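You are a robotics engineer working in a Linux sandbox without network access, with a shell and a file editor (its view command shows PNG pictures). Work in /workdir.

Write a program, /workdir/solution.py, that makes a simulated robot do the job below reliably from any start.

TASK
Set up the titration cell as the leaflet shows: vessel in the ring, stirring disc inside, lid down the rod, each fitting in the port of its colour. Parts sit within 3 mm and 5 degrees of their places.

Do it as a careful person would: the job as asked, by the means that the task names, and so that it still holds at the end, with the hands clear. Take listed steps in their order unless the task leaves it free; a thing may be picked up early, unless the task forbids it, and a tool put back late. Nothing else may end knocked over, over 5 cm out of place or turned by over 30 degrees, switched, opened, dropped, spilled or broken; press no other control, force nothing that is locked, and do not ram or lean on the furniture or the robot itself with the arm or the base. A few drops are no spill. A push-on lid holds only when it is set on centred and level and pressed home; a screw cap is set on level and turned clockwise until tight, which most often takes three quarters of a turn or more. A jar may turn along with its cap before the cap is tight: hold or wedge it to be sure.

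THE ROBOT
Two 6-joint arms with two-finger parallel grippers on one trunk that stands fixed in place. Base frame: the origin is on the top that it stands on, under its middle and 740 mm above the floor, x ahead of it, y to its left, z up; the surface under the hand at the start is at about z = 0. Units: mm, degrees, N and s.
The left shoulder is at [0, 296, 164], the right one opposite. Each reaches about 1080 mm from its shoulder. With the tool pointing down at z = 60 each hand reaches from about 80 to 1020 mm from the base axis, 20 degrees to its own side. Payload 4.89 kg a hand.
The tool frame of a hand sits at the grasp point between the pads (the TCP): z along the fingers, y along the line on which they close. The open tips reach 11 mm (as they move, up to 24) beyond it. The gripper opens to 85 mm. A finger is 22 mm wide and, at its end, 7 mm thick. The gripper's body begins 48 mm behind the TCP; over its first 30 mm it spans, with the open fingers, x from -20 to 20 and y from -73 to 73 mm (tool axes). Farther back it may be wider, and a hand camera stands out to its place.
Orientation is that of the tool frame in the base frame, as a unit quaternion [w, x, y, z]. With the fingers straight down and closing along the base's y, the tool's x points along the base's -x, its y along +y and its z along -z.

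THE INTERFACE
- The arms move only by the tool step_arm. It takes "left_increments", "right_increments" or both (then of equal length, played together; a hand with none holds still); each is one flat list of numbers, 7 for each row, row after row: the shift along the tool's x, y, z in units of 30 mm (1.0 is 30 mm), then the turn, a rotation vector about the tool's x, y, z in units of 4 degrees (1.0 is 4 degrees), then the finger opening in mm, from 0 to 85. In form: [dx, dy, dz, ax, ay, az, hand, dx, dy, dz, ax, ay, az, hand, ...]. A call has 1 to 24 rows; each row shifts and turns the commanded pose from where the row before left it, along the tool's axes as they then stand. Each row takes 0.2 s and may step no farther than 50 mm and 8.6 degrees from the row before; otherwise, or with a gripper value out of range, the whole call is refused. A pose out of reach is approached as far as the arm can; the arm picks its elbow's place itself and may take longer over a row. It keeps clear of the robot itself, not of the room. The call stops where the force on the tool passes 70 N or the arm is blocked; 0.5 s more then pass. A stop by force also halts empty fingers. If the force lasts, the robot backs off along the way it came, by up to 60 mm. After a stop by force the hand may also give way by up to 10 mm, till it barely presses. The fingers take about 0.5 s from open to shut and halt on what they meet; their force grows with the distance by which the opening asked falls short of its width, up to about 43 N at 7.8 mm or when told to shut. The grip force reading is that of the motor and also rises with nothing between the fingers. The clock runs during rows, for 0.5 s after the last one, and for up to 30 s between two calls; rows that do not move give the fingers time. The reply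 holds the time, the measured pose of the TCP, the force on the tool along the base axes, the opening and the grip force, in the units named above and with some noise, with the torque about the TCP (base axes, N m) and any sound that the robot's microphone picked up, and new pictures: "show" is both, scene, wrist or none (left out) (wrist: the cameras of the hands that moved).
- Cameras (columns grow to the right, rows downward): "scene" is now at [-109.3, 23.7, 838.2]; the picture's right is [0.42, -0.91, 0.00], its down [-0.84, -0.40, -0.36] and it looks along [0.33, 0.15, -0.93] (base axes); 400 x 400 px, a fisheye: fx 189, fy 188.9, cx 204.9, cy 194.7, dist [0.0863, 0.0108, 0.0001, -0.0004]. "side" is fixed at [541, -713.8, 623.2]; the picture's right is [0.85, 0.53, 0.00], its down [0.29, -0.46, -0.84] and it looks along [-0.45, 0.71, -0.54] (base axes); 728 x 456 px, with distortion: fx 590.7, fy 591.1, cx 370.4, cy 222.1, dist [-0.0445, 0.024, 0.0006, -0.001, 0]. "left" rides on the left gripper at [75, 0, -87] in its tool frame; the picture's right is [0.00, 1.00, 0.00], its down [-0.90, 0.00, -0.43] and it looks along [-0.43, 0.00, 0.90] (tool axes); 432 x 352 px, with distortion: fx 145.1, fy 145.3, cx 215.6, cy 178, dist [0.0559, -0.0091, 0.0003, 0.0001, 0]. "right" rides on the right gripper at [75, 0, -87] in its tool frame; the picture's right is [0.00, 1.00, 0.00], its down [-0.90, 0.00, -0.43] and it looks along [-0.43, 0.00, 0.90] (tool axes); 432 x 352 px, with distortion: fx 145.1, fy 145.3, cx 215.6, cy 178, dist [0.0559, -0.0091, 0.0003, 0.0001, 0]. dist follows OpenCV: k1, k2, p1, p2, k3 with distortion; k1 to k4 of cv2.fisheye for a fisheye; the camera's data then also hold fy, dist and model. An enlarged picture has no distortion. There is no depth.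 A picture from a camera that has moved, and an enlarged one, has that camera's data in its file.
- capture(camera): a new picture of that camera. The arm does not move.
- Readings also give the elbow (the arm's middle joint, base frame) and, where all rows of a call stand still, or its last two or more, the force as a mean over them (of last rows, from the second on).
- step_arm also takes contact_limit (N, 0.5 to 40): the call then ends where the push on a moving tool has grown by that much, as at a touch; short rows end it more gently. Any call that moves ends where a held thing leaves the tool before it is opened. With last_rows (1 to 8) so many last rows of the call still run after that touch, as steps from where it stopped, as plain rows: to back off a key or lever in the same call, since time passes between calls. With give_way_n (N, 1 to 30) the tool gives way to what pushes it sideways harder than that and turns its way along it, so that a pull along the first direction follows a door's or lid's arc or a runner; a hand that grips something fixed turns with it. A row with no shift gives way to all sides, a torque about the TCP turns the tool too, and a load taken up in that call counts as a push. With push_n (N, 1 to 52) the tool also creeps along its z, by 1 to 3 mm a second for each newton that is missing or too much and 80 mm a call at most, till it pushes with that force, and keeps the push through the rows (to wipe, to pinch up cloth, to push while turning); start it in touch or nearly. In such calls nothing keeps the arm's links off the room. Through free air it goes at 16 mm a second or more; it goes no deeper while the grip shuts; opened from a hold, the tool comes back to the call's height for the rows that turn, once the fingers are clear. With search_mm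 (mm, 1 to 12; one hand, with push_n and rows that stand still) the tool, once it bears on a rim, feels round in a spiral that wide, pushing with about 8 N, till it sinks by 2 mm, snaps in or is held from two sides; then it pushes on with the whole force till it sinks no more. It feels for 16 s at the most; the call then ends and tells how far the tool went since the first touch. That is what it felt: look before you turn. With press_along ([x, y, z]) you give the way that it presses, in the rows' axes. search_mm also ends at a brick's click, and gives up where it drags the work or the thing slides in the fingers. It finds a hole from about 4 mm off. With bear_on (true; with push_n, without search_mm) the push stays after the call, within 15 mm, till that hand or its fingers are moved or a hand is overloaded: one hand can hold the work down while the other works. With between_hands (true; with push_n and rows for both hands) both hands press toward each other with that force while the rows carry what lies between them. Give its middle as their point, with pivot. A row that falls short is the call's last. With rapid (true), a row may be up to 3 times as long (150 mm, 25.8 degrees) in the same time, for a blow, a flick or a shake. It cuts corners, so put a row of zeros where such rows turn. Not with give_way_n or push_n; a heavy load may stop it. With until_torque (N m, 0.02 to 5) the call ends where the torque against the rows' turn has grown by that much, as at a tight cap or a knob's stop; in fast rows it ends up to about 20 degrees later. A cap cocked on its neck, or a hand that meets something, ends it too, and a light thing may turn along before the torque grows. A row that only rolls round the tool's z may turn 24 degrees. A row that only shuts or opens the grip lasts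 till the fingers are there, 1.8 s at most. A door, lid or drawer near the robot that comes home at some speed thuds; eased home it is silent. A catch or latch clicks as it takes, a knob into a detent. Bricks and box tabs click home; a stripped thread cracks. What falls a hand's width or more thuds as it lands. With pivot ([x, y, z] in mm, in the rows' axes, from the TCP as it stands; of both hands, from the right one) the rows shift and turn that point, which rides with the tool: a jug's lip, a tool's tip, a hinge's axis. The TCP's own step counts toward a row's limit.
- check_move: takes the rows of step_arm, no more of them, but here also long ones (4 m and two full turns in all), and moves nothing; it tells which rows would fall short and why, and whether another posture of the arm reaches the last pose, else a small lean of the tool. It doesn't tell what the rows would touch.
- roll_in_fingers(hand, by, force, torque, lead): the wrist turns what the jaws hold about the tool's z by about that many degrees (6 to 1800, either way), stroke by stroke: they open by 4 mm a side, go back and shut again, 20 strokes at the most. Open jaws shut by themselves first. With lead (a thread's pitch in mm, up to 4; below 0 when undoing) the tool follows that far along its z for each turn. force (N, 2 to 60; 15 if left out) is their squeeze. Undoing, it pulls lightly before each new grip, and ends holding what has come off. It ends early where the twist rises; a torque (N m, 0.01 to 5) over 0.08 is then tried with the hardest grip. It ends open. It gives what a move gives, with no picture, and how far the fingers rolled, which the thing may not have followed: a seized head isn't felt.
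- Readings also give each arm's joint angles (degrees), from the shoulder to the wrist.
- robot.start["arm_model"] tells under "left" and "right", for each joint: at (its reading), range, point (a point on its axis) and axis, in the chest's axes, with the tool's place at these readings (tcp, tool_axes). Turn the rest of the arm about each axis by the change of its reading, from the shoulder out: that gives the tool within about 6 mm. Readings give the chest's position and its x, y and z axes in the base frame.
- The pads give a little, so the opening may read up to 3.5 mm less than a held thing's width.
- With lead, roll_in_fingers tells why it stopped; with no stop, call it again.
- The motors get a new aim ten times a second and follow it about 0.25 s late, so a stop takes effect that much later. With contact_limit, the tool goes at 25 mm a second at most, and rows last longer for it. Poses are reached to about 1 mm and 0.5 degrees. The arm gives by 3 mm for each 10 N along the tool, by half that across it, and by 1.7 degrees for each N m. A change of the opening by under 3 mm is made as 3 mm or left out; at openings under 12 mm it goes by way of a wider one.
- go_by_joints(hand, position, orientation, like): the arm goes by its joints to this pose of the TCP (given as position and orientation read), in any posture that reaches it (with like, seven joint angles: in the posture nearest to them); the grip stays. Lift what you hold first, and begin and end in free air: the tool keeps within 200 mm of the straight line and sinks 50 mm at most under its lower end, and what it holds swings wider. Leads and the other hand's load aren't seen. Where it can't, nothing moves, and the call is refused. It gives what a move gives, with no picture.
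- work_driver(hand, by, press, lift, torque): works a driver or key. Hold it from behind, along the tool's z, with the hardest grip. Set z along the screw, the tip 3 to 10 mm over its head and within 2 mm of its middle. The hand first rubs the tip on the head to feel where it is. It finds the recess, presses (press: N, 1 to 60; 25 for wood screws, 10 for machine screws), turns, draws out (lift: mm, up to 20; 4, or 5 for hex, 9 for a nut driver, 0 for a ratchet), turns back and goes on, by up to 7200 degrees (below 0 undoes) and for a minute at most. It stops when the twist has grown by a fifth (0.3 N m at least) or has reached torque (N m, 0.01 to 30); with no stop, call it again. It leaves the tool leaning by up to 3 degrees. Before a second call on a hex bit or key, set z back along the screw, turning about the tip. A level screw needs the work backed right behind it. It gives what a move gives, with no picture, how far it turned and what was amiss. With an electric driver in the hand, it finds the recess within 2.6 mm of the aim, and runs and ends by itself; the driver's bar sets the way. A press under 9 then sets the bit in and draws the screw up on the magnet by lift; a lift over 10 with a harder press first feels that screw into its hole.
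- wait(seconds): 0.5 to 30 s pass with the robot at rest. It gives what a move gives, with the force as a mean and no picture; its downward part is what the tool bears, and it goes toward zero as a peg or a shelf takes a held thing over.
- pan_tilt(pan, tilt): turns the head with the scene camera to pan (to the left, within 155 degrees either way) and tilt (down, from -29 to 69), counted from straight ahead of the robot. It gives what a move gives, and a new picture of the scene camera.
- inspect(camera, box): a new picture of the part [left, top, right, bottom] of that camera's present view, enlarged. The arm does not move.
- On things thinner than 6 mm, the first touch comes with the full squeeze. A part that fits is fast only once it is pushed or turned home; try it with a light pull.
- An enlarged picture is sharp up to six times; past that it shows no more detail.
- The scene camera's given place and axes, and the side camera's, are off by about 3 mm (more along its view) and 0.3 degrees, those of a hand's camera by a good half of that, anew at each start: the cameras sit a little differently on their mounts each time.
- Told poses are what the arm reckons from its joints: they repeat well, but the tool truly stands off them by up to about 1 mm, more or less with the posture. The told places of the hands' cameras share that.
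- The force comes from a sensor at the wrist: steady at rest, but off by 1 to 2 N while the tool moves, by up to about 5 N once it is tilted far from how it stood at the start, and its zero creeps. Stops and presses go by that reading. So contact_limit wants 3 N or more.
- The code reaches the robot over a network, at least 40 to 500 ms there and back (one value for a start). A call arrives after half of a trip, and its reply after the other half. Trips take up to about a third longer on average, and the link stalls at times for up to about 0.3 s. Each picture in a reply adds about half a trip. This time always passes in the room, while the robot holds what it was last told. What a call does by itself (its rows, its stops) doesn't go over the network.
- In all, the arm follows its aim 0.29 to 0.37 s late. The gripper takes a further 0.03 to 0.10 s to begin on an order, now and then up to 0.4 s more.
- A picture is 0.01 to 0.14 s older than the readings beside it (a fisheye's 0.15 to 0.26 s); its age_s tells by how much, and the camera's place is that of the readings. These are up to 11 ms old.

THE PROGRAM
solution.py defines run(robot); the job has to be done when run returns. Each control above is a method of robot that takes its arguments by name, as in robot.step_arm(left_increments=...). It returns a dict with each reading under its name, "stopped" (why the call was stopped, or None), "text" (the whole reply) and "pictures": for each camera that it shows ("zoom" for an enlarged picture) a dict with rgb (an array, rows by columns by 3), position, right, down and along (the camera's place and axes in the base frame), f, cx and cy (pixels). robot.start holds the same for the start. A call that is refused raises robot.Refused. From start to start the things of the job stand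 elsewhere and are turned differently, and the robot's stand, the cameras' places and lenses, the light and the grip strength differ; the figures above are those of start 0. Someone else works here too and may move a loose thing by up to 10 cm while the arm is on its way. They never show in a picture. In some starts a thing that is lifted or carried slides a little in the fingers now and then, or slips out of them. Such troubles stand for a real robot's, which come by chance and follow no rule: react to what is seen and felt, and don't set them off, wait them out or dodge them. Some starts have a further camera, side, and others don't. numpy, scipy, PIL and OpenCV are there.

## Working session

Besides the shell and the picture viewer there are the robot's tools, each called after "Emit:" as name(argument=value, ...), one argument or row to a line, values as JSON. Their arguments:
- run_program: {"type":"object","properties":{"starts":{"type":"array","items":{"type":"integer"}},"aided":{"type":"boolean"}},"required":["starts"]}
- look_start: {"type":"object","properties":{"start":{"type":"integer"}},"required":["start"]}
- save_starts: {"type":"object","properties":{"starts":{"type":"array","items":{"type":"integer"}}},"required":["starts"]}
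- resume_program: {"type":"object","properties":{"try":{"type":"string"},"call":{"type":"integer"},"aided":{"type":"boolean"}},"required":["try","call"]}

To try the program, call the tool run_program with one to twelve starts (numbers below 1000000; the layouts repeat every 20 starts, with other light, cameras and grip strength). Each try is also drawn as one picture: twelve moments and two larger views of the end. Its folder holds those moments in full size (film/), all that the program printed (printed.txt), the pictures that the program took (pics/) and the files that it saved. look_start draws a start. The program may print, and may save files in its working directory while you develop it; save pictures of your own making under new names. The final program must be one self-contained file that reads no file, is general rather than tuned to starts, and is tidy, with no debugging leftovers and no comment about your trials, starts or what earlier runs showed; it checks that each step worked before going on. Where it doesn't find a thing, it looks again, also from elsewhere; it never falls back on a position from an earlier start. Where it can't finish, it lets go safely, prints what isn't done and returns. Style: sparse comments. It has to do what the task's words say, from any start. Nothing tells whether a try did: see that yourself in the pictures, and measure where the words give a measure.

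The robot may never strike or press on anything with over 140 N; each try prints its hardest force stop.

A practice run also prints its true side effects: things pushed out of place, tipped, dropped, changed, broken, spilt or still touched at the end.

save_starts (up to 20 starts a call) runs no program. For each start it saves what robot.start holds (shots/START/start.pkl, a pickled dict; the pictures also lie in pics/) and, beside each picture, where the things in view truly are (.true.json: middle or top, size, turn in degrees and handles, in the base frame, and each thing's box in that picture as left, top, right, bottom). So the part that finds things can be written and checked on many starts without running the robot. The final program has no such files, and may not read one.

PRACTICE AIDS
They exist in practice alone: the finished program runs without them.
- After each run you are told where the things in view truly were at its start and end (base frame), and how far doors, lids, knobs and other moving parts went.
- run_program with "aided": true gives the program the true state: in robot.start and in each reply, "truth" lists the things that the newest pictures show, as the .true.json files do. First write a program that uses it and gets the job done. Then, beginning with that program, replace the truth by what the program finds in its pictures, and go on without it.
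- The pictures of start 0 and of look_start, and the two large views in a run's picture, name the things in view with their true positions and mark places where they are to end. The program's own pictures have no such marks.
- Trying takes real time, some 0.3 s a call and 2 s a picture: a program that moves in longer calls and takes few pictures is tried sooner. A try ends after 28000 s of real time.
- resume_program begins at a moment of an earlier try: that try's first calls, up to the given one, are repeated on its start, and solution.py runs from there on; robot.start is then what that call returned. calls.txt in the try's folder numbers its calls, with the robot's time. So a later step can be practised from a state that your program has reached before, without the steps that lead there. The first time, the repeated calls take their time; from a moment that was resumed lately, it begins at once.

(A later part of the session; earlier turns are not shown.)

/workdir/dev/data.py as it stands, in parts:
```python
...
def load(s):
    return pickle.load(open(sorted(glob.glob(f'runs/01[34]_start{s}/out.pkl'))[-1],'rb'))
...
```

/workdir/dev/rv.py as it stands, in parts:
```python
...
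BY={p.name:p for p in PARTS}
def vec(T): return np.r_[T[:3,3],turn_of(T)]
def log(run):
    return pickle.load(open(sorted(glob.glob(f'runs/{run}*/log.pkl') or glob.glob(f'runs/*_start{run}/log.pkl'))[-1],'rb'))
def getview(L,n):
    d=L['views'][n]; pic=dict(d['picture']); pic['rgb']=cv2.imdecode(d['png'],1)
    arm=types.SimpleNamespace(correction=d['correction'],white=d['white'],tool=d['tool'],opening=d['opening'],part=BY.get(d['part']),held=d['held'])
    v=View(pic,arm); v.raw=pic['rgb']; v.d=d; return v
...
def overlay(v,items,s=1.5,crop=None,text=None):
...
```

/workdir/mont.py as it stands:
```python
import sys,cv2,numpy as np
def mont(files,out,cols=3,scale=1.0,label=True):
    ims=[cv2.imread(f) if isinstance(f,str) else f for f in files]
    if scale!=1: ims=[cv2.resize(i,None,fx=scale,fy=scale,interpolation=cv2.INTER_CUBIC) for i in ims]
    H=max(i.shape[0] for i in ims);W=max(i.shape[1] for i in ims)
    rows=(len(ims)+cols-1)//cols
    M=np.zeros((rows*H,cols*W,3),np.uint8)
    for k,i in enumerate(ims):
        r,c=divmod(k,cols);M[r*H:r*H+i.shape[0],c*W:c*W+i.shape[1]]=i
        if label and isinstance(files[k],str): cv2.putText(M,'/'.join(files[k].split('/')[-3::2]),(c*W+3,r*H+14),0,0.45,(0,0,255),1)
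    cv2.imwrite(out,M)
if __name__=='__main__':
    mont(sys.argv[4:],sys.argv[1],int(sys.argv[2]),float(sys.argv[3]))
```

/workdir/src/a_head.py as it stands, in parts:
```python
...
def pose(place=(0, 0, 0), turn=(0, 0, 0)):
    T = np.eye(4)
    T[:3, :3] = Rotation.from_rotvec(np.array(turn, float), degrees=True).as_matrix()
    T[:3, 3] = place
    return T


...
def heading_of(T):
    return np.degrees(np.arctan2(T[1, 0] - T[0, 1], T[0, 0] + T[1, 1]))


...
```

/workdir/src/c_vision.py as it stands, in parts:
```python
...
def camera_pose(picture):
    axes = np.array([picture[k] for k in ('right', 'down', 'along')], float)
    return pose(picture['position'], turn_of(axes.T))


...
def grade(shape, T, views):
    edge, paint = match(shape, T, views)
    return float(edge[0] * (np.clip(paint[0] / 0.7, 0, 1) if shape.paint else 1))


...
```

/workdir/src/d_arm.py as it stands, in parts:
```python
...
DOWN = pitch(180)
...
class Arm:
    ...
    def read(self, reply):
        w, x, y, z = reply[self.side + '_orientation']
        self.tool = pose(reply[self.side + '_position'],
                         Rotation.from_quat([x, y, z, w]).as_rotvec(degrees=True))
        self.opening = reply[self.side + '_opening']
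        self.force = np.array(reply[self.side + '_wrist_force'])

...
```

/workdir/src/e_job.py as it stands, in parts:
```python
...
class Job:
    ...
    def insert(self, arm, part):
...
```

```bash
cd /workdir && for r in runs/022_start2 runs/022_start18; do echo == $r; grep -v "fit#.*\(find_cell\|pick\|locate\|insert\)" $r/printed.txt | cut -c1-200 | sed 's/the force on the tool changed by as much as was asked; the commanded pose now l//' | grep -v "scan\|locate" ; done | head -220
```

```text
== runs/022_start2
[ 19    35] calibrate left [1.33, 0.19, -3.97, -0.26, 0.1, 0.08] cell [346.7 -62.3   0.   -0.    0.   19.2] (3.6s)
[ 32    62] plan_grasp vessel tool [360.1 284.1  74. ] tilt 0 lean 0 roll 1 (0.5s)
[ 38    76] take vessel opening 60.2 held [ -0.3   0.   65.4   0.2 179.8  -0.4] (0.0s)
[ 39    78]       truth titration vessel HAND [-1.7  0.  25.9] -113.0 0
[ 42    82]   fit#33 sight_load v[14] g0.53 at [361.1 284.3 174.9] tilt 0.6 hd 0.0 moved [0.3 0.  0.3 0.  0.  0. ]
[ 42    82]   fit#34 sight_load v[14] g0.60 at [361.5 284.3 171.7] tilt 1.7 hd 0.0 moved [ 3.   0.  -2.9  0.   2.1  0. ]
[ 50    96]   fit#36 sight_load v[17] g0.71 at [346.3 -62.2  68.3] tilt 0.3 hd -41.0 moved [-0.2  0.  -0.2  0.  -0.1 -0. ]
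[ 50    96]   fit#37 sight_load v[17] g0.70 at [346.6 -62.4  68.5] tilt 0.5 hd -41.0 moved [-0.2  0.  -0.  -0.  -0.5 -0. ]
[ 54   103] play stopped in row 5 (left hand): i {'contact_limit': 4} at [346.3 -62.1 111.3] F [-0.3, 0.0, 0.4] (0.0s)
[ 54   103] lower vessel left -0.1 xy [-0.7 -0.1] F [-0.3, 0.0, 0.4] (0.0s)
[ 55   105]       truth titration vessel base [347. -63.  86.] -154.0 0
[ 61   113] offset_from_seat vessel [-1.2  0.3 -0.3 -0.2  0.6  0. ] g0.84 #42 (0.2s)
[ 66   119] plan_grasp stirring disc tool [278.9 253.9  35.5] tilt 0 lean 0 roll -7 (0.2s)
[ 73   136] take stirring disc opening 21.1 held [ -0.2   0.   26.3  23.4 178.4   0.4] (0.0s)
[ 74   138]       truth stirring disc HAND [-1.9  0.2 21.9] 61.0 0
[ 77   141]   fit#55 sight_load v[24] g0.55 at [278.7 253.4 175. ] tilt 0.0 hd -0.0 moved [-0.2  0.  -0.1 -0.   0.  -0. ]
[ 77   141]   fit#56 sight_load v[24] g0.56 at [278.5 253.5 175.4] tilt 0.0 hd -0.0 moved [-0.4  0.   0.2 -0.   0.  -0. ]
[ 85   153]   fit#58 sight_load v[27] g0.73 at [346.4 -61.2 132.8] tilt 0.2 hd -26.4 moved [-0.4  0.  -0.1 -0.  -0.1 -0. ]
[ 85   153]   fit#59 sight_load v[27] g0.47 at [340.2 -55.8 147.1] tilt 0.2 hd -26.4 moved [-8.5  0.  14.2 -0.  -0.  -0. ]
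[ 88   159] lower stirring disc left 1.0 xy [0.1 0.2] F [-0.3, -0.3, -0.4] (0.0s)
[ 89   161]       truth stirring disc base [349. -62.  55.] 33.0 0
[ 96   169] offset_from_seat stirring disc [ 1.6 -0.1 -0.3 -0.   0.  -0. ] g0.76 #69 (0.5s)
[101   176] plan_grasp lid tool [332.  102.8  40.2] tilt 0 lean 0 roll 6 (0.3s)
[107   192] take lid opening 24.0 held [  -0.1    0.    13.4 -126.9  127.2   -0.1] (0.0s)
[108   193]       truth cell lid HAND [42.8 -0.1 19. ] -115.0 0
[111   197]   fit#73 sight_load v[34] g0.89 at [332.1 102.2 194.3] tilt 0.1 hd -115.1 moved [-0.5  0.  -0.2  0.   0.1  0. ]
[111   197]   fit#74 sight_load v[34] g0.89 at [332.1 102.1 194.1] tilt 0.3 hd -115.1 moved [-0.5 -0.  -0.4 -0.   0.3  0. ]
[119   208]   fit#76 sight_load v[37] g0.85 at [324.5   2.4 178.2] tilt 0.3 hd 19.1 moved [ 2.6  0.  -0.3  0.  -0.1 -0. ]
[119   208]   fit#77 sight_load v[37] g0.86 at [324.5   2.4 178.1] tilt 0.1 hd 18.8 moved [ 2.7  0.  -0.4 -0.   0.1 -0.3]
[123   217] play stopped in row 5 (left hand): i {'contact_limit': 4} at [326.2  -2.5 151.8] F [-0.7, -0.2, -0.1] (0.0s)
[123   217] lower lid left -0.5 xy [ 0.2 -0.5] F [-0.7, -0.2, -0.1] (0.0s)
[124   219]       truth cell lid base [341. -43. 133.] 20.0 0
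[130   227] offset_from_seat lid [-0.2 -0.5  0.1 -0.1  0.2  0.5] g0.90 #80 (0.5s)
[141   252] calibrate right [0.21, -0.04, -2.9, 0.1, -0.14, -0.12] cell [348.2 -63.4   0.   -0.   -0.   20. ] (0.4s)
[154   270] plan_grasp septum plug tool [ 308.3 -312.4  101.3] tilt 0 lean 0 roll -51 (0.5s)
[160   284] take septum plug opening 16.0 held [ -0.3   0.   27.1 -68.7 166.2   0.4] (0.0s)
[161   286]       truth septum plug HAND [-0.1  0.7 25.9] -104.0 0
[164   289]   fit#101 sight_load v[52] g0.61 at [ 309.2 -312.3  188. ] tilt 0.1 hd 0.1 moved [ 0.  -0.  -0.3 -0.  -0.1  0. ]
[164   289]   fit#102 sight_load v[52] g0.71 at [ 310.6 -310.8  184.7] tilt 1.7 hd 0.1 moved [ 2.5  0.  -3.6  0.   1.7  0. ]
[172   300]   fit#104 sight_load v[55] g0.57 at [340.9 -79.5 158.9] tilt 0.3 hd -9.9 moved [-0.2  0.  -0.3  0.   0.  -0. ]
[172   300]   fit#105 sight_load v[55] g0.57 at [341.7 -78.9 157.3] tilt 1.0 hd -9.9 moved [ 1.1  0.  -1.8  0.   1.3  0. ]
[175   305] play stopped in row 11 (right hand): the force on the tool changed by as much as was asked; the commanded pose now  {'contact_limit': 14} at [341.  -79.6 173.3] F [0.5, 0.0, 0.8] (0.0s)
[177   308] lower septum plug left 3.0 xy [ 1.2 -0.1] F [0.5, 0.1, 0.8] (0.0s)
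[178   310]       truth septum plug base [341. -79. 143.] -114.0 0
[183   316] offset_from_seat septum plug [0.3 0.1 3.1 0.7 0.4 0. ] g0.84 #110 (0.3s)
[186   322] play stopped in row 7 (right hand):  {'contact_limit': 5} at [340.8 -79.1 182.8] F [0.7, -0.5, 0.6] (0.0s)
[187   324]       truth septum plug base [342. -79. 140.] -114.0 0
[194   333] offset_from_seat septum plug [0.3 0.1 0.6 0.2 0.4 0. ] g0.87 #113 (0.3s)
[199   338] plan_grasp dosing tip tool [ 328.4 -230.8  109.7] tilt 0 lean 0 roll -34 (1.1s)
[205   352] take dosing tip opening 14.1 held [   0.1    0.    33.5   69.  -166.1    0.2] (0.0s)
[206   355]       truth dosing tip HAND [ 0.3 -0.3 48.3] -104.0 1
[209   358]   fit#117 sight_load v[64] g0.53 at [ 328.1 -230.9  231. ] tilt 0.4 hd -0.0 moved [-0.5  0.  -0.1 -0.   0.4 -0. ]
[209   358]   fit#118 sight_load v[64] g0.57 at [ 328.1 -230.9  230.8] tilt 1.3 hd 0.0 moved [-0.2  0.  -0.4 -0.   1.3  0. ]
[217   368]   fit#120 sight_load v[67] g0.48 at [364.7 -71.1 202.7] tilt 0.1 hd -24.9 moved [-0.2 -0.   0.1 -0.   0.3 -0. ]
[217   368]   fit#121 sight_load v[67] g0.56 at [365.  -71.  201.3] tilt 3.0 hd -24.9 moved [ 1.1 -0.  -1.4 -0.   3.2  0. ]
[222   381] play stopped in row 3 (right hand):  {'contact_limit': 4} at [365.5 -70.6 173.6] F [-0.3, -0.2, 0.7] (0.0s)
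[222   381] lower dosing tip left 2.1 xy [ 0.5 -0.1] F [-0.3, -0.2, 0.7] (0.0s)
[223   382]       truth dosing tip base [365. -71. 125.] -128.0 1
[228   388] offset_from_seat dosing tip [-0.2  0.2  2.1 -0.1 -0.3  0. ] g0.87 #126 (0.3s)
[231   394] play stopped in row 9 (right hand):  {'contact_limit': 5} at [365.1 -70.7 193.8] F [0.3, 0.0, 0.7] (0.0s)
[239   406] offset_from_seat dosing tip [-0.2  0.4  1.9  0.3 -0.5  0. ] g0.87 #129 (0.3s)
[244   411] plan_grasp platinum electrode tool [ 298.1 -352.9  122. ] tilt 0 lean 0 roll -2 (0.4s)
[250   424] take platinum electrode opening 14.7 held [  0.2   0.   47.4  23.2 178.4   0.5] (0.0s)
[251   426]       truth platinum electrode HAND [-0.5  0.2 52.9] -104.0 0
[254   430]   fit#133 sight_load v[76] g0.67 at [ 298.3 -352.6  243.6] tilt 0.6 hd 0.0 moved [ 0.3 -0.   0.  -0.  -0.2 -0. ]
[254   430]   fit#134 sight_load v[76] g0.69 at [ 299.6 -353.   241.5] tilt 0.6 hd -0.0 moved [ 2.  -0.  -2.1 -0.   0.4 -0. ]
[262   442]   fit#136 sight_load v[79] g0.67 at [333.  -55.3 206.1] tilt 0.4 hd 125.8 moved [ 0.6 -0.   0.2 -0.  -0.4 -0. ]
[262   442]   fit#137 sight_load v[79] g0.69 at [332.7 -54.6 204.9] tilt 0.3 hd 125.8 moved [ 1.5 -0.  -1.1 -0.  -0.2 -0. ]
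[267   455] play stopped in row 4 (right hand):  {'contact_limit': 4} at [333.2 -55.7 185.2] F [0.9, 0.2, -0.1] (0.0s)
[267   455] lower platinum electrode left -0.2 xy [ 0.3 -0.4] F [0.9, 0.2, -0.1] (0.0s)
[268   457]       truth platinum electrode base [333. -56. 133.] 22.0 0
[274   464] offset_from_seat platinum electrode [-0.2 -0.1  0.1  0.   0.2 -0. ] g0.82 #142 (0.3s)
[279   471] plan_grasp drying tube tool [ 318.7 -271.3  144.2] tilt 0 lean 0 roll 3 (0.6s)
[285   484] take drying tube opening 16.0 held [  0.4   0.   69.8   0.2 180.    0.2] (0.0s)
[286   486]       truth drying tube HAND [ 0.3 -0.2 41.7] -104.0 0
[289   489]   fit#146 sight_load v[86] g0.54 at [ 318.6 -270.8  217.3] tilt 0.0 hd -0.0 moved [ 0.3 -0.  -0.2 -0.  -0.  -0. ]
[289   489]   fit#147 sight_load v[86] g0.46 at [ 326.8 -270.8  211.5] tilt 13.5 hd 0.0 moved [ -5.1  -0.   -7.5   0.  -13.5   0. ]
[297   501]   fit#149 sight_load v[89] g0.48 at [356.1 -47.3 160.9] tilt 0.3 hd 20.6 moved [ 0.1 -0.  -0.3 -0.  -0.1 -0. ]
[297   501]   fit#150 sight_load v[89] g0.49 at [363.1 -44.7 159.5] tilt 5.7 hd 20.6 moved [ 2.   0.  -2.   0.  -5.6  0. ]
[301   508] play stopped in row 5 (right hand):  {'contact_limit': 4} at [356.4 -47.4 207.9] F [0.7, -0.4, -0.4] (0.0s)
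[301   508] lower drying tube left 0.1 xy [-0.2 -0.2] F [0.7, -0.4, -0.4] (0.0s)
[302   510]       truth drying tube base [356. -48. 166.] -83.0 0
[308   517] offset_from_seat drying tube [-0.2  0.1  0.1  0.2  0.1  0. ] g0.74 #155 (0.4s)
The cell is set up.
views 93 cpu 30
== runs/022_start18
[ 19    31] calibrate left [0.38, 0.26, 0.66, -0.02, -0.02, -0.02] cell [354.2  10.3   0.   -0.   -0.  159.5] (3.3s)
[ 32    54] plan_grasp vessel tool [378.5 312.8  73.8] tilt 0 lean 0 roll -5 (0.5s)
[ 34    60]       truth titration vessel base [369. 283.  48.] -89.0 0
vessel: it has been moved
[ 53    87] plan_grasp vessel tool [369.4 283.3  71.8] tilt 0 lean 0 roll 1 (0.5s)
[ 59   101] take vessel opening 59.8 held [ -0.7   0.   65.5   0.2 179.9  -0.2] (0.0s)
[ 60   102]       truth titration vessel HAND [ 0.3  0.  24.9] -89.0 0
[ 63   106]   fit#54 sight_load v[23] g0.49 at [369.  283.4 175. ] tilt 0.4 hd -0.0 moved [-0.2  0.   0.1  0.  -0.4 -0. ]
[ 63   106]   fit#55 sight_load v[23] g0.53 at [382.7 283.3 177.7] tilt 10.1 hd 0.0 moved [  2.8   0.    1.8  -0.  -10.1   0. ]
[ 71   118]   fit#57 sight_load v[26] g0.53 at [354.7  10.9  68.5] tilt 0.5 hd -51.0 moved [-0.3 -0.  -0.1  0.  -0.6 -0. ]
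[ 71   118]   fit#58 sight_load v[26] g0.67 at [352.3  13.8  72.2] tilt 0.2 hd -51.0 moved [-3.5  0.   3.5  0.  -0.1 -0. ]
[ 74   122] play stopped in row 7 (left hand): i {'contact_limit': 14} at [355.3   8.5 124.8] F [-0.7, 0.9, 1.2] (0.0s)
[ 74   122] lower vessel left 16.8 xy [-1.   0.2] F [-0.7, 0.9, 1.2] (0.0s)
[ 75   126] play stopped in row 5 (left hand): it sank and bears again, or is held from two sides; the commanded pose is now th {'push_n': 8, 'press_along': [-0.006197855065850638, -0.0036902953637163
[ 77   128] play stopped in row 3 (left hand): i {'contact_limit': 4} at [353.7   9.7 111.1] F [0.3, -0.2, 1.2] (0.0s)
[ 77   128] lower vessel left 3.1 xy [ 0.2 -0.2] F [0.3, -0.2, 1.2] (0.0s)
[ 78   130]       truth titration vessel base [354.   9.  86.] -140.0 0
[ 84   137] offset_from_seat vessel [ 0.4 -0.   0.2  0.1 -0.4 -0. ] g0.82 #63 (0.2s)
[ 89   142] plan_grasp stirring disc tool [312.8 312.4  34.8] tilt 0 lean 0 roll -6 (0.2s)
[ 96   158] take stirring disc opening 22.0 held [  0.8   0.   25.5   0.4 180.    0. ] (0.0s)
[ 97   160]       truth stirring disc HAND [ 1.9 -0.2 20.3] -89.0 0
[100   163]   fit#76 sight_load v[33] g0.61 at [311.9 312.6 174.6] tilt 0.0 hd -0.0 moved [-0.2  0.   0.2 -0.  -0.  -0. ]
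[100   163]   fit#77 sight_load v[33] g0.66 at [310.8 312.6 176.3] tilt 0.0 hd -0.0 moved [-1.3  0.   1.9 -0.   0.  -0. ]
[108   173]   fit#79 sight_load v[36] g0.43 at [354.6  11.  132.5] tilt 0.1 hd -50.3 moved [-0.3  0.  -0.4 -0.  -0.  -0. ]
[108   173]   fit#80 sight_load v[36] g0.41 at [355.6   9.9 129.9] tilt 0.1 hd -50.3 moved [ 1.1  0.  -3.   0.  -0.   0. ]
[111   178] lower stirring disc left 0.5 xy [0.4 0.1] F [0.3, 0.5, 0.2] (0.0s)
[112   180]       truth stirring disc base [354.  12.  55.] -139.0 1
[119   187] offset_from_seat stirring disc [ 0.1 -2.4  0.1  0.  -0.   0. ] g0.89 #90 (0.5s)
[124   192] plan_grasp lid tool [389.7 224.8  40.5] tilt 0 lean 0 roll -115 (0.2s)
[130   209] take lid opening 24.1 held [  -0.5    0.    13.2 -127.1 -127.3   -0.1] (0.0s)
[131   210]       truth cell lid HAND [-46.5   0.1  18.6] -37.0 0
[134   214]   fit#94 sight_load v[43] g0.62 at [389.2 224.7 194.8] tilt 0.0 hd -35.2 moved [ 0.3 -0.   0.4  0.  -0.  -0. ]
[134   214]   fit#95 sight_load v[43] g0.71 at [391.5 227.9 199.4] tilt 1.7 hd -35.9 moved [-3.6  0.   5.  -0.   1.7 -0.7]
[135   220]       truth cell lid HAND [-46.5  -1.6  18.7] 158.0 0
[141   225]       truth cell lid HAND [-45.5  -2.   19. ] 158.0 2
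[143   227]   fit#97 sight_load v[46] g0.43 at [331.4 -50.7 179.1] tilt 0.2 hd 158.8 moved [ 0.5 -0.   0.3  0.   0.3 -0. ]
[143   227]   fit#98 sight_load v[46] g0.69 at [332.9 -46.8 175. ] tilt 1.0 hd 157.4 moved [ 4.7  0.  -3.9 -0.  -0.9 -1.4]
[147   235] play stopped in row 4 (left hand): i {'contact_limit': 4} at [330.4 -53.6 151.2] F [-1.0, -2.8, 0.6] (0.0s)
[147   235] lower lid left 1.0 xy [-0.4 -0.8] F [-1.0, -2.8, 0.6] (0.0s)
[148   236]       truth cell lid base [346. -10. 133.] 160.0 0
[154   243] offset_from_seat lid [-0.2 -0.7  0.1 -0.1  0.1  0.3] g0.89 #103 (0.4s)
[165   266] calibrate right [-0.6, -1.91, -2.29, -0.28, 0.11, 0.11] cell [354.4   9.8   0.   -0.   -0.  159.9] (0.4s)
[178   282] plan_grasp septum plug tool [ 297.3 -249.8  101.2] tilt 0 lean 0 roll -51 (0.6s)
[184   295] take septum plug opening 16.1 held [  0.    0.   27.1 -89.9 155.8   0.4] (0.0s)
[185   296]       truth septum plug HAND [-0.1  0.2 25.6] -95.0 0
[188   299]   fit#125 sight_load v[61] g0.63 at [ 297.3 -249.9  187.4] tilt 0.5 hd 0.0 moved [-0.1 -0.  -0.4 -0.  -0.1  0. ]
[188   299]   fit#126 sight_load v[61] g0.63 at [ 298.  -248.7  185.5] tilt 0.5 hd -0.0 moved [ 1.2 -0.  -2.4 -0.  -0.  -0. ]
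[196   308]   fit#128 sight_load v[64] g0.64 at [369.2  16.6 158.3] tilt 0.3 hd -20.1 moved [ 0.   0.  -0.2 -0.   0.   0. ]
[196   308]   fit#129 sight_load v[64] g0.70 at [370.5  17.6 155.7] tilt 1.7 hd -20.1 moved [ 1.9 -0.  -2.8 -0.   1.4 -0. ]
[199   313] play stopped in row 9 (right hand):  {'contact_limit': 14} at [370.2  17.5 176.1] F [-1.2, -0.1, -0.6] (0.0s)
[201   316] lower septum plug left 5.5 xy [0.2 0.3] F [-2.0, -0.9, 3.2] (0.0s)
[202   317]       truth septum plug base [370.  18. 145.] -115.0 0
[207   322] offset_from_seat septum plug [-0.1 -0.1  5.3 -0.  -0.1  0. ] g0.82 #134 (0.3s)
[210   328] play stopped in row 7 (right hand):  {'contact_limit': 5} at [370.3  16.4 185.2] F [0.0, 0.7, 1.9] (0.0s)
[211   330]       truth septum plug base [370.  18. 140.] -115.0 0
[218   338] offset_from_seat septum plug [-0.2 -0.2  0.1  0.   0.  -0. ] g0.93 #137 (0.3s)
[223   342] plan_grasp dosing tip tool [ 303.9 -166.2  109.8] tilt 0 lean 0 roll -36 (1.2s)
[229   354] take dosing tip opening 14.0 held [ -0.1   0.   34.3 -89.7 155.9   0. ] (0.0s)
[230   357]       truth dosing tip HAND [-0.3 -0.  49.9] -95.0 0
[233   360]   fit#141 sight_load v[73] g0.49 at [ 303.3 -166.5  231.1] tilt 0.2 hd 0.0 moved [-0.4 -0.  -0.2 -0.   0.2  0. ]
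[233   360]   fit#142 sight_load v[73] g0.47 at [ 303.4 -166.1  229.5] tilt 3.1 hd -0.0 moved [ 0.9 -0.  -1.8 -0.   3.1 -0. ]
[241   369]   fit#144 sight_load v[76] g0.62 at [346.8  26.  202.7] tilt 0.2 hd -80.6 moved [-0.4 -0.   0.1 -0.   0.3  0. ]
[241   369]   fit#145 sight_load v[76] g0.66 at [345.7  26.4 204.5] tilt 0.3 hd -80.6 moved [-1.8 -0.   1.9 -0.  -0.1  0. ]
[246   380] play stopped in row 4 (right hand):  {'contact_limit': 4} at [347.1  25.9 174.4] F [-1.3, -0.3, 1.3] (0.0s)
[246   380] lower dosing tip left 2.1 xy [-0.1  0.1] F [-1.3, -0.3, 1.3] (0.0s)
[247   382]       truth dosing tip base [347.  26. 125.] -175.0 1
[252   387] offset_from_seat dosing tip [-0.   0.5  1.7  1.1  0.8 -0. ] g0.82 #150 (0.3s)
[257   391] plan_grasp platinum electrode tool [ 293.9 -291.6  122.2] tilt 0 lean 0 roll -1 (0.4s)
[263   403] take platinum electrode opening 14.7 held [   1.1    0.    48.3    0.4 -179.8    0.2] (0.0s)
[264   405]       truth platinum electrode HAND [ 1.7 -0.3 53.9] -95.0 0
[267   408]   fit#154 sight_load v[83] g0.63 at [ 292.9 -291.8  244.2] tilt 0.1 hd -0.0 moved [ 0.2 -0.   0.2 -0.  -0.1 -0. ]
[267   408]   fit#155 sight_load v[83] g0.63 at [ 292.8 -291.8  244.4] tilt 0.1 hd -0.0 moved [ 0.1 -0.   0.4 -0.  -0.1 -0. ]
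[273   416]       truth platinum electrode HAND [ 1.1  0.2 55.5] -21.0 0
[275   418]   fit#157 sight_load v[86] g0.63 at [362.9  -6.4 205.6] tilt 0.2 hd 83.6 moved [-0.6 -0.  -0.4 -0.  -0.1  0. ]
[275   418]   fit#158 sight_load v[86] g0.68 at [363.   -5.4 203. ] tilt 0.4 hd 83.6 moved [ 0.4 -0.  -3.  -0.  -0.2 -0. ]
[280   430] play stopped in row 4 (right hand):  {'contact_limit': 4} at [362.5  -5.7 187.6] F [-1.3, 0.4, 1.6] (0.0s)
[280   430] lower platinum electrode left 1.3 xy [ 0.2 -0.1] F [-1.3, 0.4, 1.6] (0.0s)
[281   431]       truth platinum electrode base [362.  -7. 133.] -21.0 0
[287   438] offset_from_seat platinum electrode [-0.3 -0.2  0.5 -0.  -0.2 -0. ] g0.83 #163 (0.4s)
[292   443] plan_grasp drying tube tool [ 300.8 -208.   143.9] tilt 0 lean 0 roll 2 (0.7s)
[298   455] take drying tube opening 16.4 held [ -0.5   0.   69.6 -23.2 178.5   0. ] (0.0s)
[299   457]       truth drying tube HAND [ 0.4 -0.4 41.4] -95.0 0
[302   460]   fit#167 sight_load v[93] g0.50 at [ 301.  -207.8  216.5] tilt 0.1 hd -0.0 moved [-0.2 -0.  -0.4 -0.  -0.1 -0. ]
[302   460]   fit#168 sight_load v[93] g0.53 at [ 302.4 -207.4  213.2] tilt 0.7 hd -0.0 moved [ 2.1 -0.  -3.7 -0.   0.7 -0. ]
[309   470]       truth drying tube HAND [ 1.3 -0.8 42.9] -127.0 1
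[310   470]   fit#170 sight_load v[96] g0.52 at [339.2   2.5 160.4] tilt 0.3 hd -35.8 moved [-0.7  0.  -0.8  0.   0.1 -0. ]
[310   470]   fit#171 sight_load v[96] g0.49 at [347.2  -0.5 158.4] tilt 6.1 hd -35.8 moved [ 1.5  0.  -3.1 -0.  -6.1 -0. ]
[314   476] play stopped in row 4 (right hand):  {'contact_limit': 4} at [338.9   2.2 208.7] F [-1.5, 1.3, 0.9] (0.0s)
[314   476] lower drying tube left 1.1 xy [-0.  0.] F [-1.5, 1.3, 0.9] (0.0s)
[315   478]       truth drying tube base [338.   2. 166.] -127.0 0
[321   484] offset_from_seat drying tube [ 0.5 -2.   0.1 -1.7  0.  -0. ] g0.62 #176 (0.4s)
The cell is set up.
views 100 cpu 38
```

View /workdir/runs/022_start2/film.png

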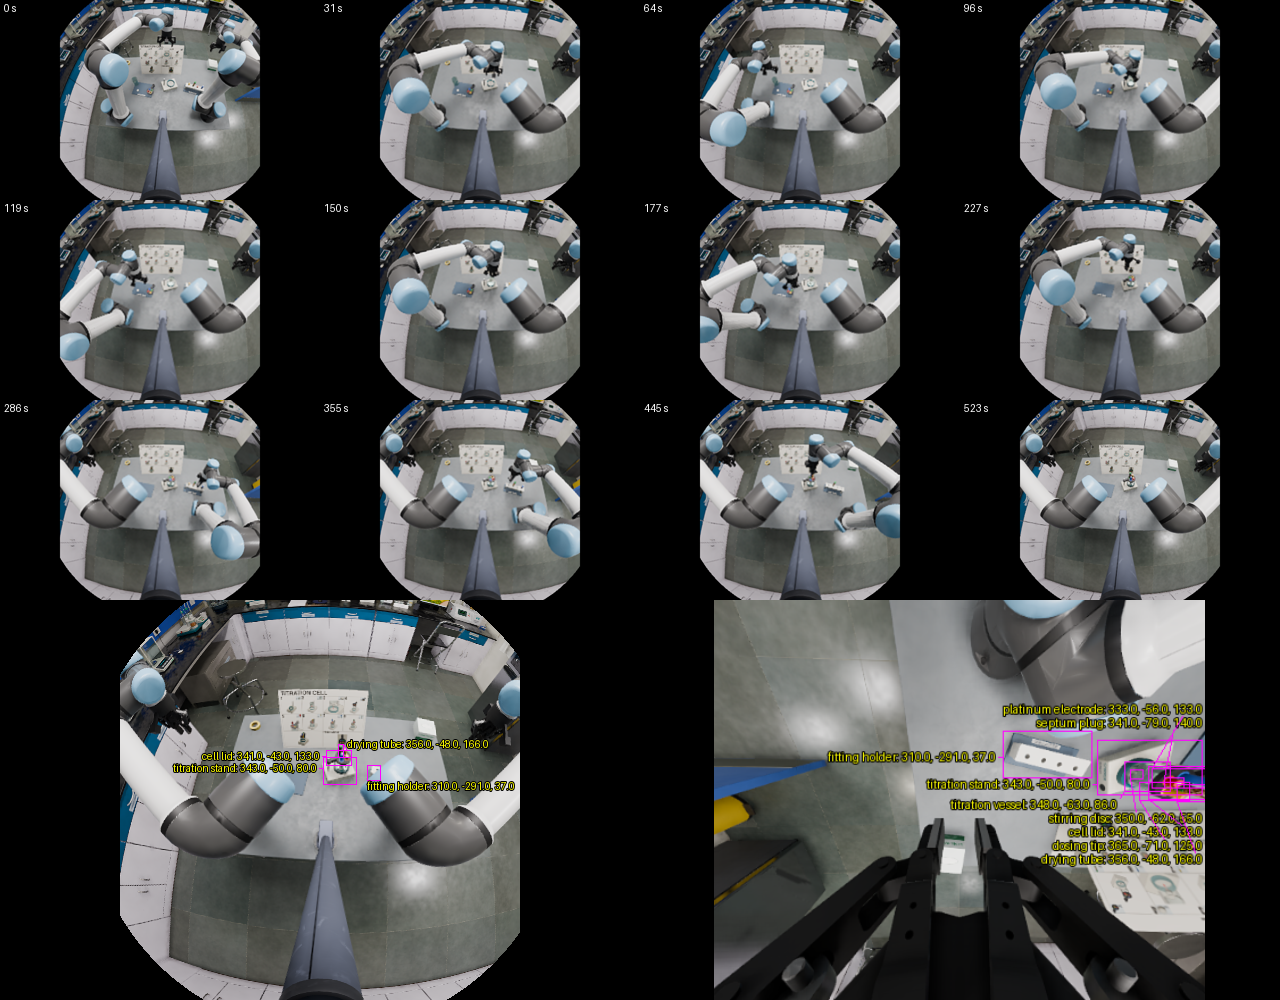

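```bash
cd /workdir && python - <<'E'
import json,glob
seen=set()
for f in glob.glob('shots/[0-9]/*/*.true.json'):
    d=json.load(open(f)); d=d['things'] if isinstance(d,dict) else d
    for x in d:
        if x['name'] not in seen and x['tilt']==0: seen.add(x['name']); print(x['name'],x['size'],x['foot_top_z'])
E
cat > dev/t8.py <<'E'
exec(open('dev/rv.py').read().split("if __name__")[0])
ims=[]
for a in sys.argv[1:]:
    run,ks=a.split(':'); L=log(run)
    for n in ks.split(','):
        v=getview(L,int(n)); part=BY[v.d['part']]; T=v.tool@v.d['held']
        print(n,part.name,v.raw.shape,round(v.f),vec(inv(v.tool)@v.told),vec(v.d['held']))
        ims.append(overlay(v,[(part.shaded,T)],1.15,text=f'{run} v{n} {grade(part.shaded,T,[v]):.2f}'))
mont(ims,'v/a.png',4)
E
python dev/t8.py 022_start2:34,37,14,17,24,27,52,55,64,67,76,86
```

```text
titration stand [100.0, 140.0, 160.0] [0.0, 160.0]
stirring disc [22.0, 22.0, 10.0] [8.0, 18.0]
cell lid [70.0, 113.0, 27.0] [8.0, 35.0]
septum plug [16.0, 16.0, 32.0] [60.0, 92.0]
dosing tip [14.0, 14.0, 90.0] [16.0, 106.0]
platinum electrode [15.0, 15.0, 111.0] [13.0, 124.0]
drying tube [17.0, 17.0, 88.0] [58.0, 146.0]
titration cell leaflet [420.0, 193.0, 265.0] [0.0, 265.0]
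fitting holder [190.0, 80.0, 74.0] [0.0, 74.0]
lens wipe box [110.0, 110.0, 70.0] [0.0, 70.0]
titration vessel [60.0, 60.0, 80.0] [8.0, 88.0]
cell parts holder [200.0, 140.0, 8.0] [0.0, 8.0]
34 lid (349, 432, 3) 278 [ 76.69   0.32 -87.93 -20.02 -19.96  88.43] [  -0.06    0.     13.45 -126.95  127.17   -0.11]
37 lid (349, 432, 3) 276 [ 73.94   0.65 -87.75 -19.98 -19.94  88.45] [   0.43   -0.     13.89 -127.07  127.3     0.18]
14 vessel (349, 432, 3) 407 [ 75.85   0.8  -87.8  -19.91 -19.97  88.41] [ -0.28   0.    65.39   0.18 179.77  -0.36]
17 vessel (349, 432, 3) 407 [ 76.35   0.24 -87.86 -20.   -20.11  88.34] [ -0.28   0.    65.39   0.18 179.77  -0.36]
24 stirring disc (349, 432, 3) 528 [ 76.05   0.6  -88.01 -19.97 -19.97  88.43] [ -0.18   0.    26.35  23.37 178.36   0.36]
27 stirring disc (349, 432, 3) 528 [ 76.49   0.29 -88.28 -19.91 -20.04  88.31] [ -0.18   0.    26.35  23.37 178.36   0.36]
52 septum plug (349, 432, 3) 529 [ 74.91   0.07 -86.78 -20.   -19.99  88.52] [ -0.31   0.    27.06 -68.73 166.24   0.36]
55 septum plug (349, 432, 3) 529 [ 74.93   0.19 -86.93 -19.91 -19.9   88.38] [ -0.31   0.    27.06 -68.73 166.24   0.36]
64 dosing tip (349, 432, 3) 585 [ 75.28   0.23 -86.88 -20.06 -20.01  88.47] [   0.15    0.     33.46   69.03 -166.11    0.18]
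67 dosing tip (349, 432, 3) 585 [ 74.95   0.07 -87.27 -19.94 -19.94  88.42] [   0.15    0.     33.46   69.03 -166.11    0.18]
76 platinum electrode (349, 432, 3) 607 [ 75.44  -0.33 -87.09 -20.   -19.94  88.41] [  0.18   0.    47.43  23.2  178.38   0.54]
86 drying tube (349, 432, 3) 585 [ 75.1   -0.18 -87.   -19.96 -19.98  88.37] [  0.36   0.    69.84   0.18 180.     0.18]
```

View /workdir/v/a.png

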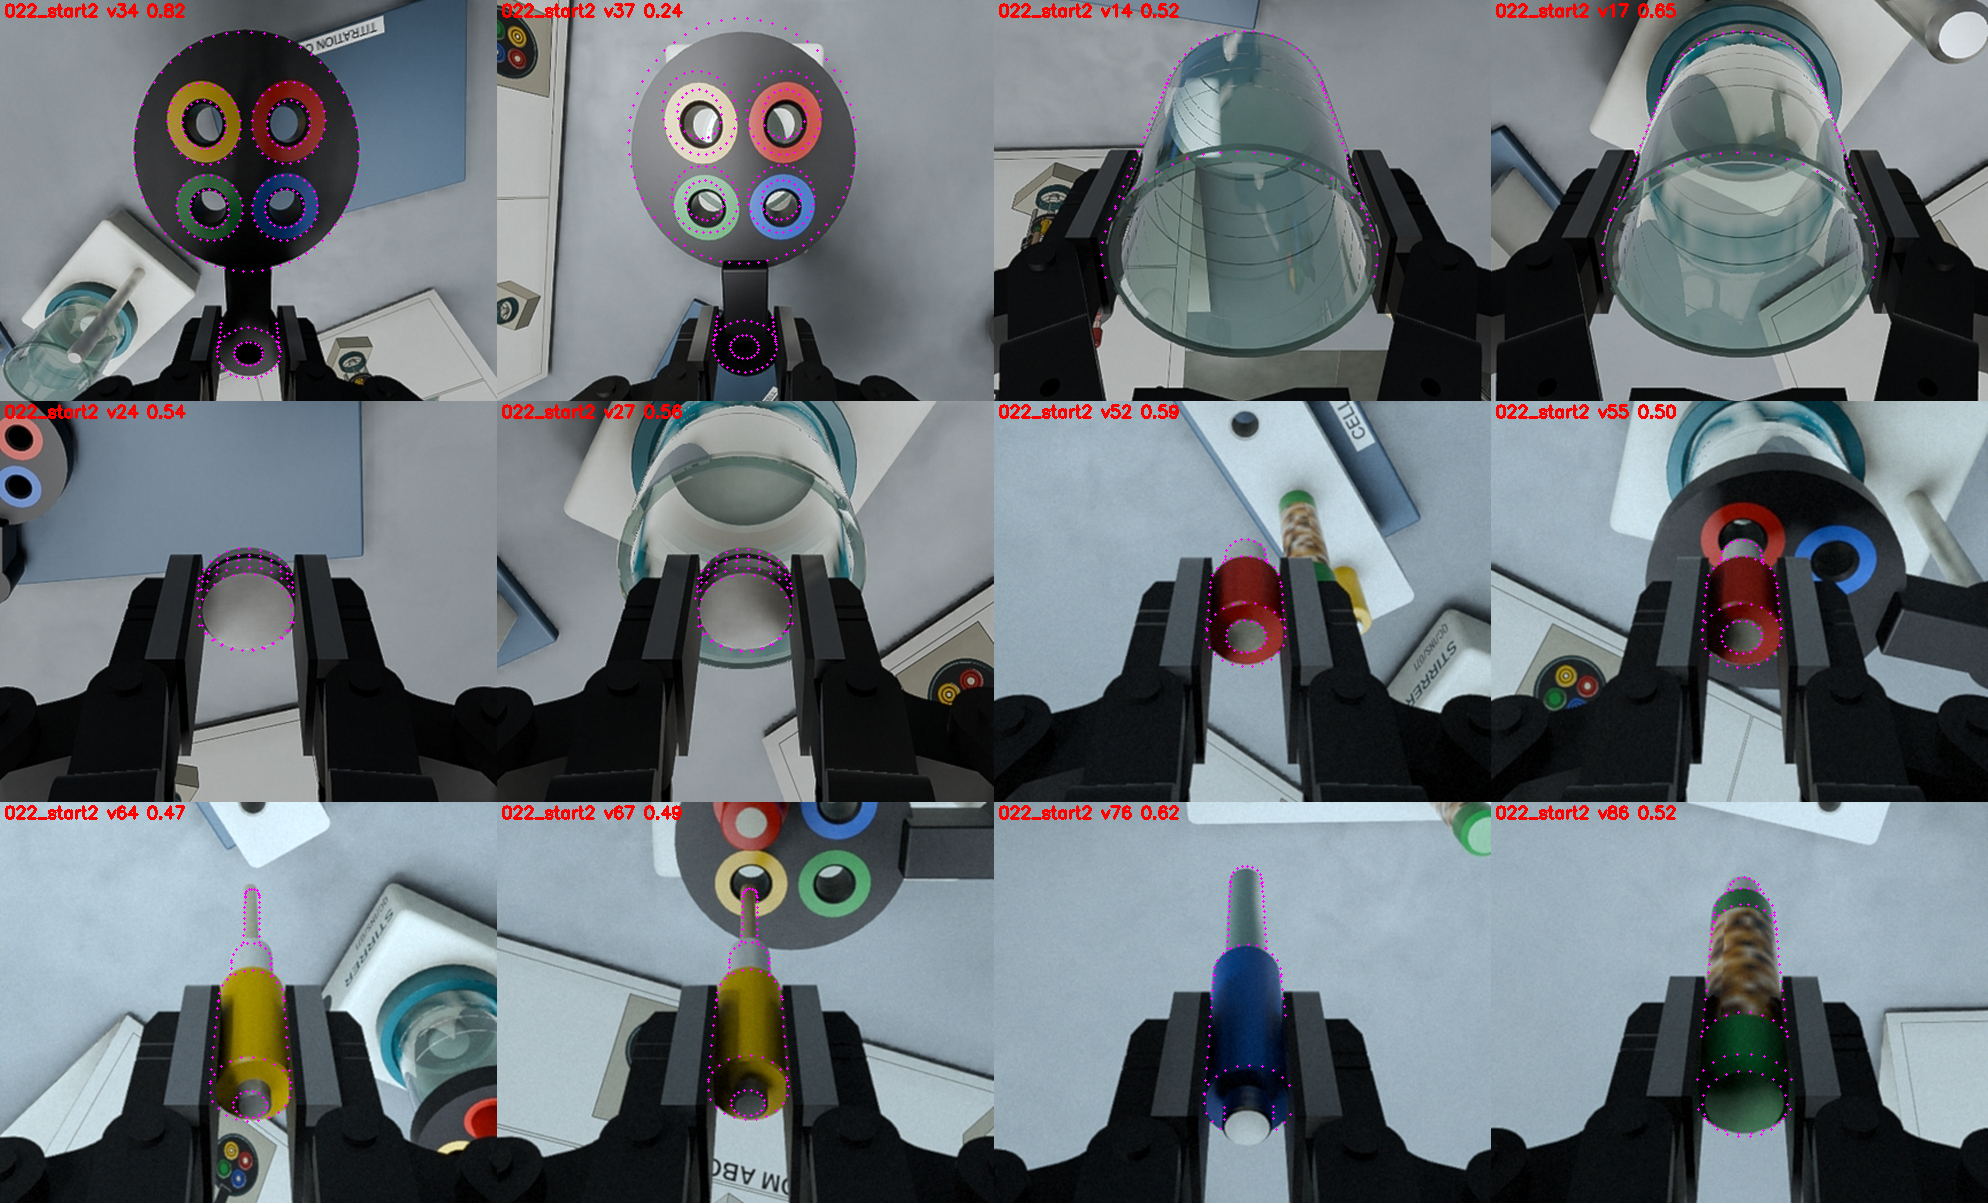

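```bash
cd /workdir && cat > dev/t9.py <<'E'
exec(open('dev/rv.py').read().split("if __name__")[0])
for run in sys.argv[1:]:
    L=log(run)
    for n,d in enumerate(L['views']):
        M=inv(d['tool'])@camera_pose(d['picture'])
        print(n,d['side'],d['call'],'/'.join(d['caller'][-3:]),M[:3,3],'tool',d['tool'][:3,3],round(heading_of(d['tool']@DOWN)),d['picture'].get('age_s'))
E
python dev/t9.py 022_start2 | head -62; python - <<'E'
import pickle,numpy as np,sys
sys.path.insert(0,'/workdir')
s=pickle.load(open('/workdir/shots/2/start.pkl','rb'))
exec(''.join(open(f).read() for f in ['/workdir/src/a_head.py','/workdir/src/b_shapes.py','/workdir/src/c_vision.py']))
for side in ('left','right'):
    w,x,y,z=s[side+'_orientation']; T=pose(s[side+'_position'],Rotation.from_quat([x,y,z,w]).as_rotvec(degrees=True))
    print(side,(inv(T)@camera_pose(s['pictures'][side]))[:3,3])
E
```

```text
0 left 7 cell_guesses/cell_sightings/survey [ 75.7   1.  -87.9] tool [329.8 139.5 330.5] 0 0.117
1 left 9 cell_guesses/cell_sightings/survey [ 75.6    1.38 -87.9 ] tool [329.6  -0.4 329.8] 0 0.129
2 left 11 cell_guesses/cell_sightings/survey [ 76.1    1.08 -87.9 ] tool [ 329.9 -139.9  330.1] 0 0.131
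3 left 13 new/calibrate/view [ 74.3   -0.76 -87.9 ] tool [345.5 -65.1 200.8] 179 0.133
4 left 15 new/calibrate/view [ 75.93  -0.89 -87.82] tool [345.5 -64.9 249.9] -91 0.134
5 left 17 new/calibrate/view [ 75.91   0.92 -87.79] tool [345.6 -64.9 200.3] -1 0.135
6 left 19 new/calibrate/view [ 74.22   1.09 -87.8 ] tool [345.4 -65.  250.1] 89 0.136
7 left 21 locate/part_guesses/survey [ 75.9    1.07 -88.  ] tool [330.  -10.3 330. ] 0 0.134
8 left 23 locate/part_guesses/survey [ 76.     0.65 -87.9 ] tool [329.4 130.1 329.5] 0 0.136
9 left 25 locate/part_guesses/survey [ 75.8    0.85 -88.1 ] tool [330.  269.7 330. ] 0 0.115
10 left 27 locate/part_guesses/survey [ 75.9    0.98 -87.9 ] tool [329.7 409.9 330.4] 0 0.127
11 left 29 locate/look/view [ 75.83   0.74 -88.15] tool [359.5 344.  199.1] 0 0.113
12 left 31 locate/look/view [ 75.76   1.62 -87.99] tool [358.6 223.7 198.9] 0 0.115
13 left 35 install/pick/view [ 75.65   0.9  -87.9 ] tool [359.9 284.1 118.6] 0 0.124
14 left 42 insert/sight_load/view [ 75.85   0.8  -87.8 ] tool [360.2 284.  240. ] 0 0.12
15 left 44 find_cell/look/view [ 76.49  -0.27 -88.04] tool [427.2 -53.5 239. ] -41 0.121
16 left 46 find_cell/look/view [ 76.56   0.33 -87.56] tool [ 348.4 -143.6  239.7] -41 0.123
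17 left 50 insert/sight_load/view [ 76.35   0.24 -87.86] tool [346.3 -62.2 133.9] -41 0.115
18 left 51 install/insert/view [ 76.35   0.24 -87.86] tool [346.3 -62.2 133.9] -41 0.115
19 left 59 find_cell/look/view [ 76.65  -0.06 -87.97] tool [428.5 -52.7 198.6] -41 0.137
20 left 61 find_cell/look/view [ 76.44  -0.26 -88.06] tool [ 349.1 -143.3  198.8] -41 0.139
21 left 63 locate/look/view [ 75.93   0.49 -87.4 ] tool [286.2 313.  198. ] -8 0.117
22 left 65 locate/look/view [ 75.95   1.31 -88.25] tool [269.3 194.3 197.5] -8 0.119
23 left 70 install/pick/view [ 75.77   0.65 -88.14] tool [278.6 253.4  80.6] -15 0.123
24 left 77 insert/sight_load/view [ 76.05   0.6  -88.01] tool [278.8 253.3 201.5] -15 0.123
25 left 79 find_cell/look/view [ 76.24   0.31 -88.15] tool [427.1 -53.3 202.1] -41 0.134
26 left 81 find_cell/look/view [ 76.14   0.4  -88.24] tool [ 348.  -144.1  201.7] -41 0.137
27 left 85 insert/sight_load/view [ 76.49   0.29 -88.28] tool [346.4 -61.4 159.3] -41 0.14
28 left 86 install/insert/view [ 76.49   0.29 -88.28] tool [346.4 -61.4 159.3] -41 0.117
29 left 94 find_cell/look/view [ 76.28   0.24 -88.15] tool [417.9 -94.7 198.4] -41 0.129
30 left 96 find_cell/look/view [ 76.13   0.32 -88.1 ] tool [ 388.7 -127.6  199. ] -41 0.131
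31 left 98 locate/look/view [ 75.93   0.43 -87.95] tool [303.6 181.3 198.8] -32 0.112
32 left 100 locate/look/view [ 76.09   0.46 -87.96] tool [239.6  79.8 199.1] -32 0.114
33 left 104 install/pick/view [ 75.81   0.6  -88.12] tool [331.5 102.8  86.5] -25 0.116
34 left 111 insert/sight_load/view [ 76.69   0.32 -87.93] tool [332.5 101.9 208. ] -25 0.112
35 left 113 find_cell/look/view [ 74.25   0.58 -87.89] tool [287.1  -7.1 207.6] 90 0.109
36 left 115 find_cell/look/view [ 74.36   0.77 -87.59] tool [406.9  -7.6 207.8] 90 0.112
37 left 119 insert/sight_load/view [ 73.94   0.65 -87.75] tool [325.3   0.3 192.4] 109 0.132
38 left 120 install/insert/view [ 73.94   0.65 -87.75] tool [325.3   0.3 192.4] 109 0.135
39 left 128 find_cell/look/view [ 74.41   1.2  -87.89] tool [304.5   6.7 198.9] 74 0.12
40 left 130 find_cell/look/view [ 74.51   1.3  -88.15] tool [419.7 -24.4 198.4] 75 0.122
41 right 135 new/calibrate/view [ 75.14  -0.18 -86.74] tool [346.9 -61.8 198.9] 170 0.132
42 right 137 new/calibrate/view [ 74.78   0.34 -86.78] tool [346.8 -62.1 249.8] 79 0.133
43 right 139 new/calibrate/view [ 75.21  -0.19 -86.9 ] tool [347.  -61.5 200.7] -11 0.111
44 right 141 new/calibrate/view [ 75.3    0.08 -87.07] tool [346.9 -62.  249.6] -101 0.113
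45 right 143 locate/part_guesses/survey [ 75.1    0.32 -86.8 ] tool [330.2  10.2 330.1] 0 0.113
46 right 145 locate/part_guesses/survey [ 75.     0.35 -86.6 ] tool [ 329.7 -129.5  330.1] 0 0.125
47 right 147 locate/part_guesses/survey [ 75.2    0.35 -87.1 ] tool [ 329.9 -269.4  329.9] 0 0.137
48 right 149 locate/part_guesses/survey [ 75.03   0.77 -86.95] tool [ 329.9 -410.2  330.3] 0 0.139
49 right 151 locate/look/view [ 75.05  -0.14 -86.86] tool [ 313.8 -254.   199. ] -6 0.127
50 right 153 locate/look/view [ 75.13   0.29 -86.86] tool [ 301.4 -372.7  198.6] -6 0.129
51 right 157 install/pick/view [ 74.92  -0.02 -87.27] tool [ 308.4 -312.5  145.6] 45 0.109
52 right 164 insert/sight_load/view [ 74.91   0.07 -86.78] tool [ 309.  -312.6  215.3] 45 0.115
53 right 166 find_cell/look/view [ 75.24   0.52 -86.77] tool [357.4  17.3 214.5] 36 0.127
54 right 168 find_cell/look/view [ 75.27   0.13 -86.41] tool [428.5 -79.6 215. ] 36 0.129
55 right 172 insert/sight_load/view [ 74.93   0.19 -86.93] tool [340.8 -79.8 186.2] 35 0.129
56 right 173 install/insert/view [ 74.93   0.19 -86.93] tool [340.8 -79.8 186.2] 35 0.129
57 right 181 find_cell/look/view [ 75.3    0.15 -87.19] tool [355.6  17.9 198.2] 37 0.108
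58 right 183 find_cell/look/view [ 74.99   0.5  -86.94] tool [427.7 -78.6 199. ] 37 0.11
59 right 192 find_cell/look/view [ 75.06  -0.1  -87.1 ] tool [359.8  17.4 196. ] 34 0.125
60 right 194 find_cell/look/view [ 74.93   0.3  -86.9 ] tool [427.7 -82.2 196.6] 34 0.127
61 right 196 locate/look/view [ 74.92   0.13 -86.89] tool [ 316.4 -172.6  197.1] 11 0.112
left [ 76.2   1.  -87.9]
right [ 75.1   0.2 -86.7]Exception ignored on flushing sys.stdout:
BrokenPipeError: [Errno 32] Broken pipe
```

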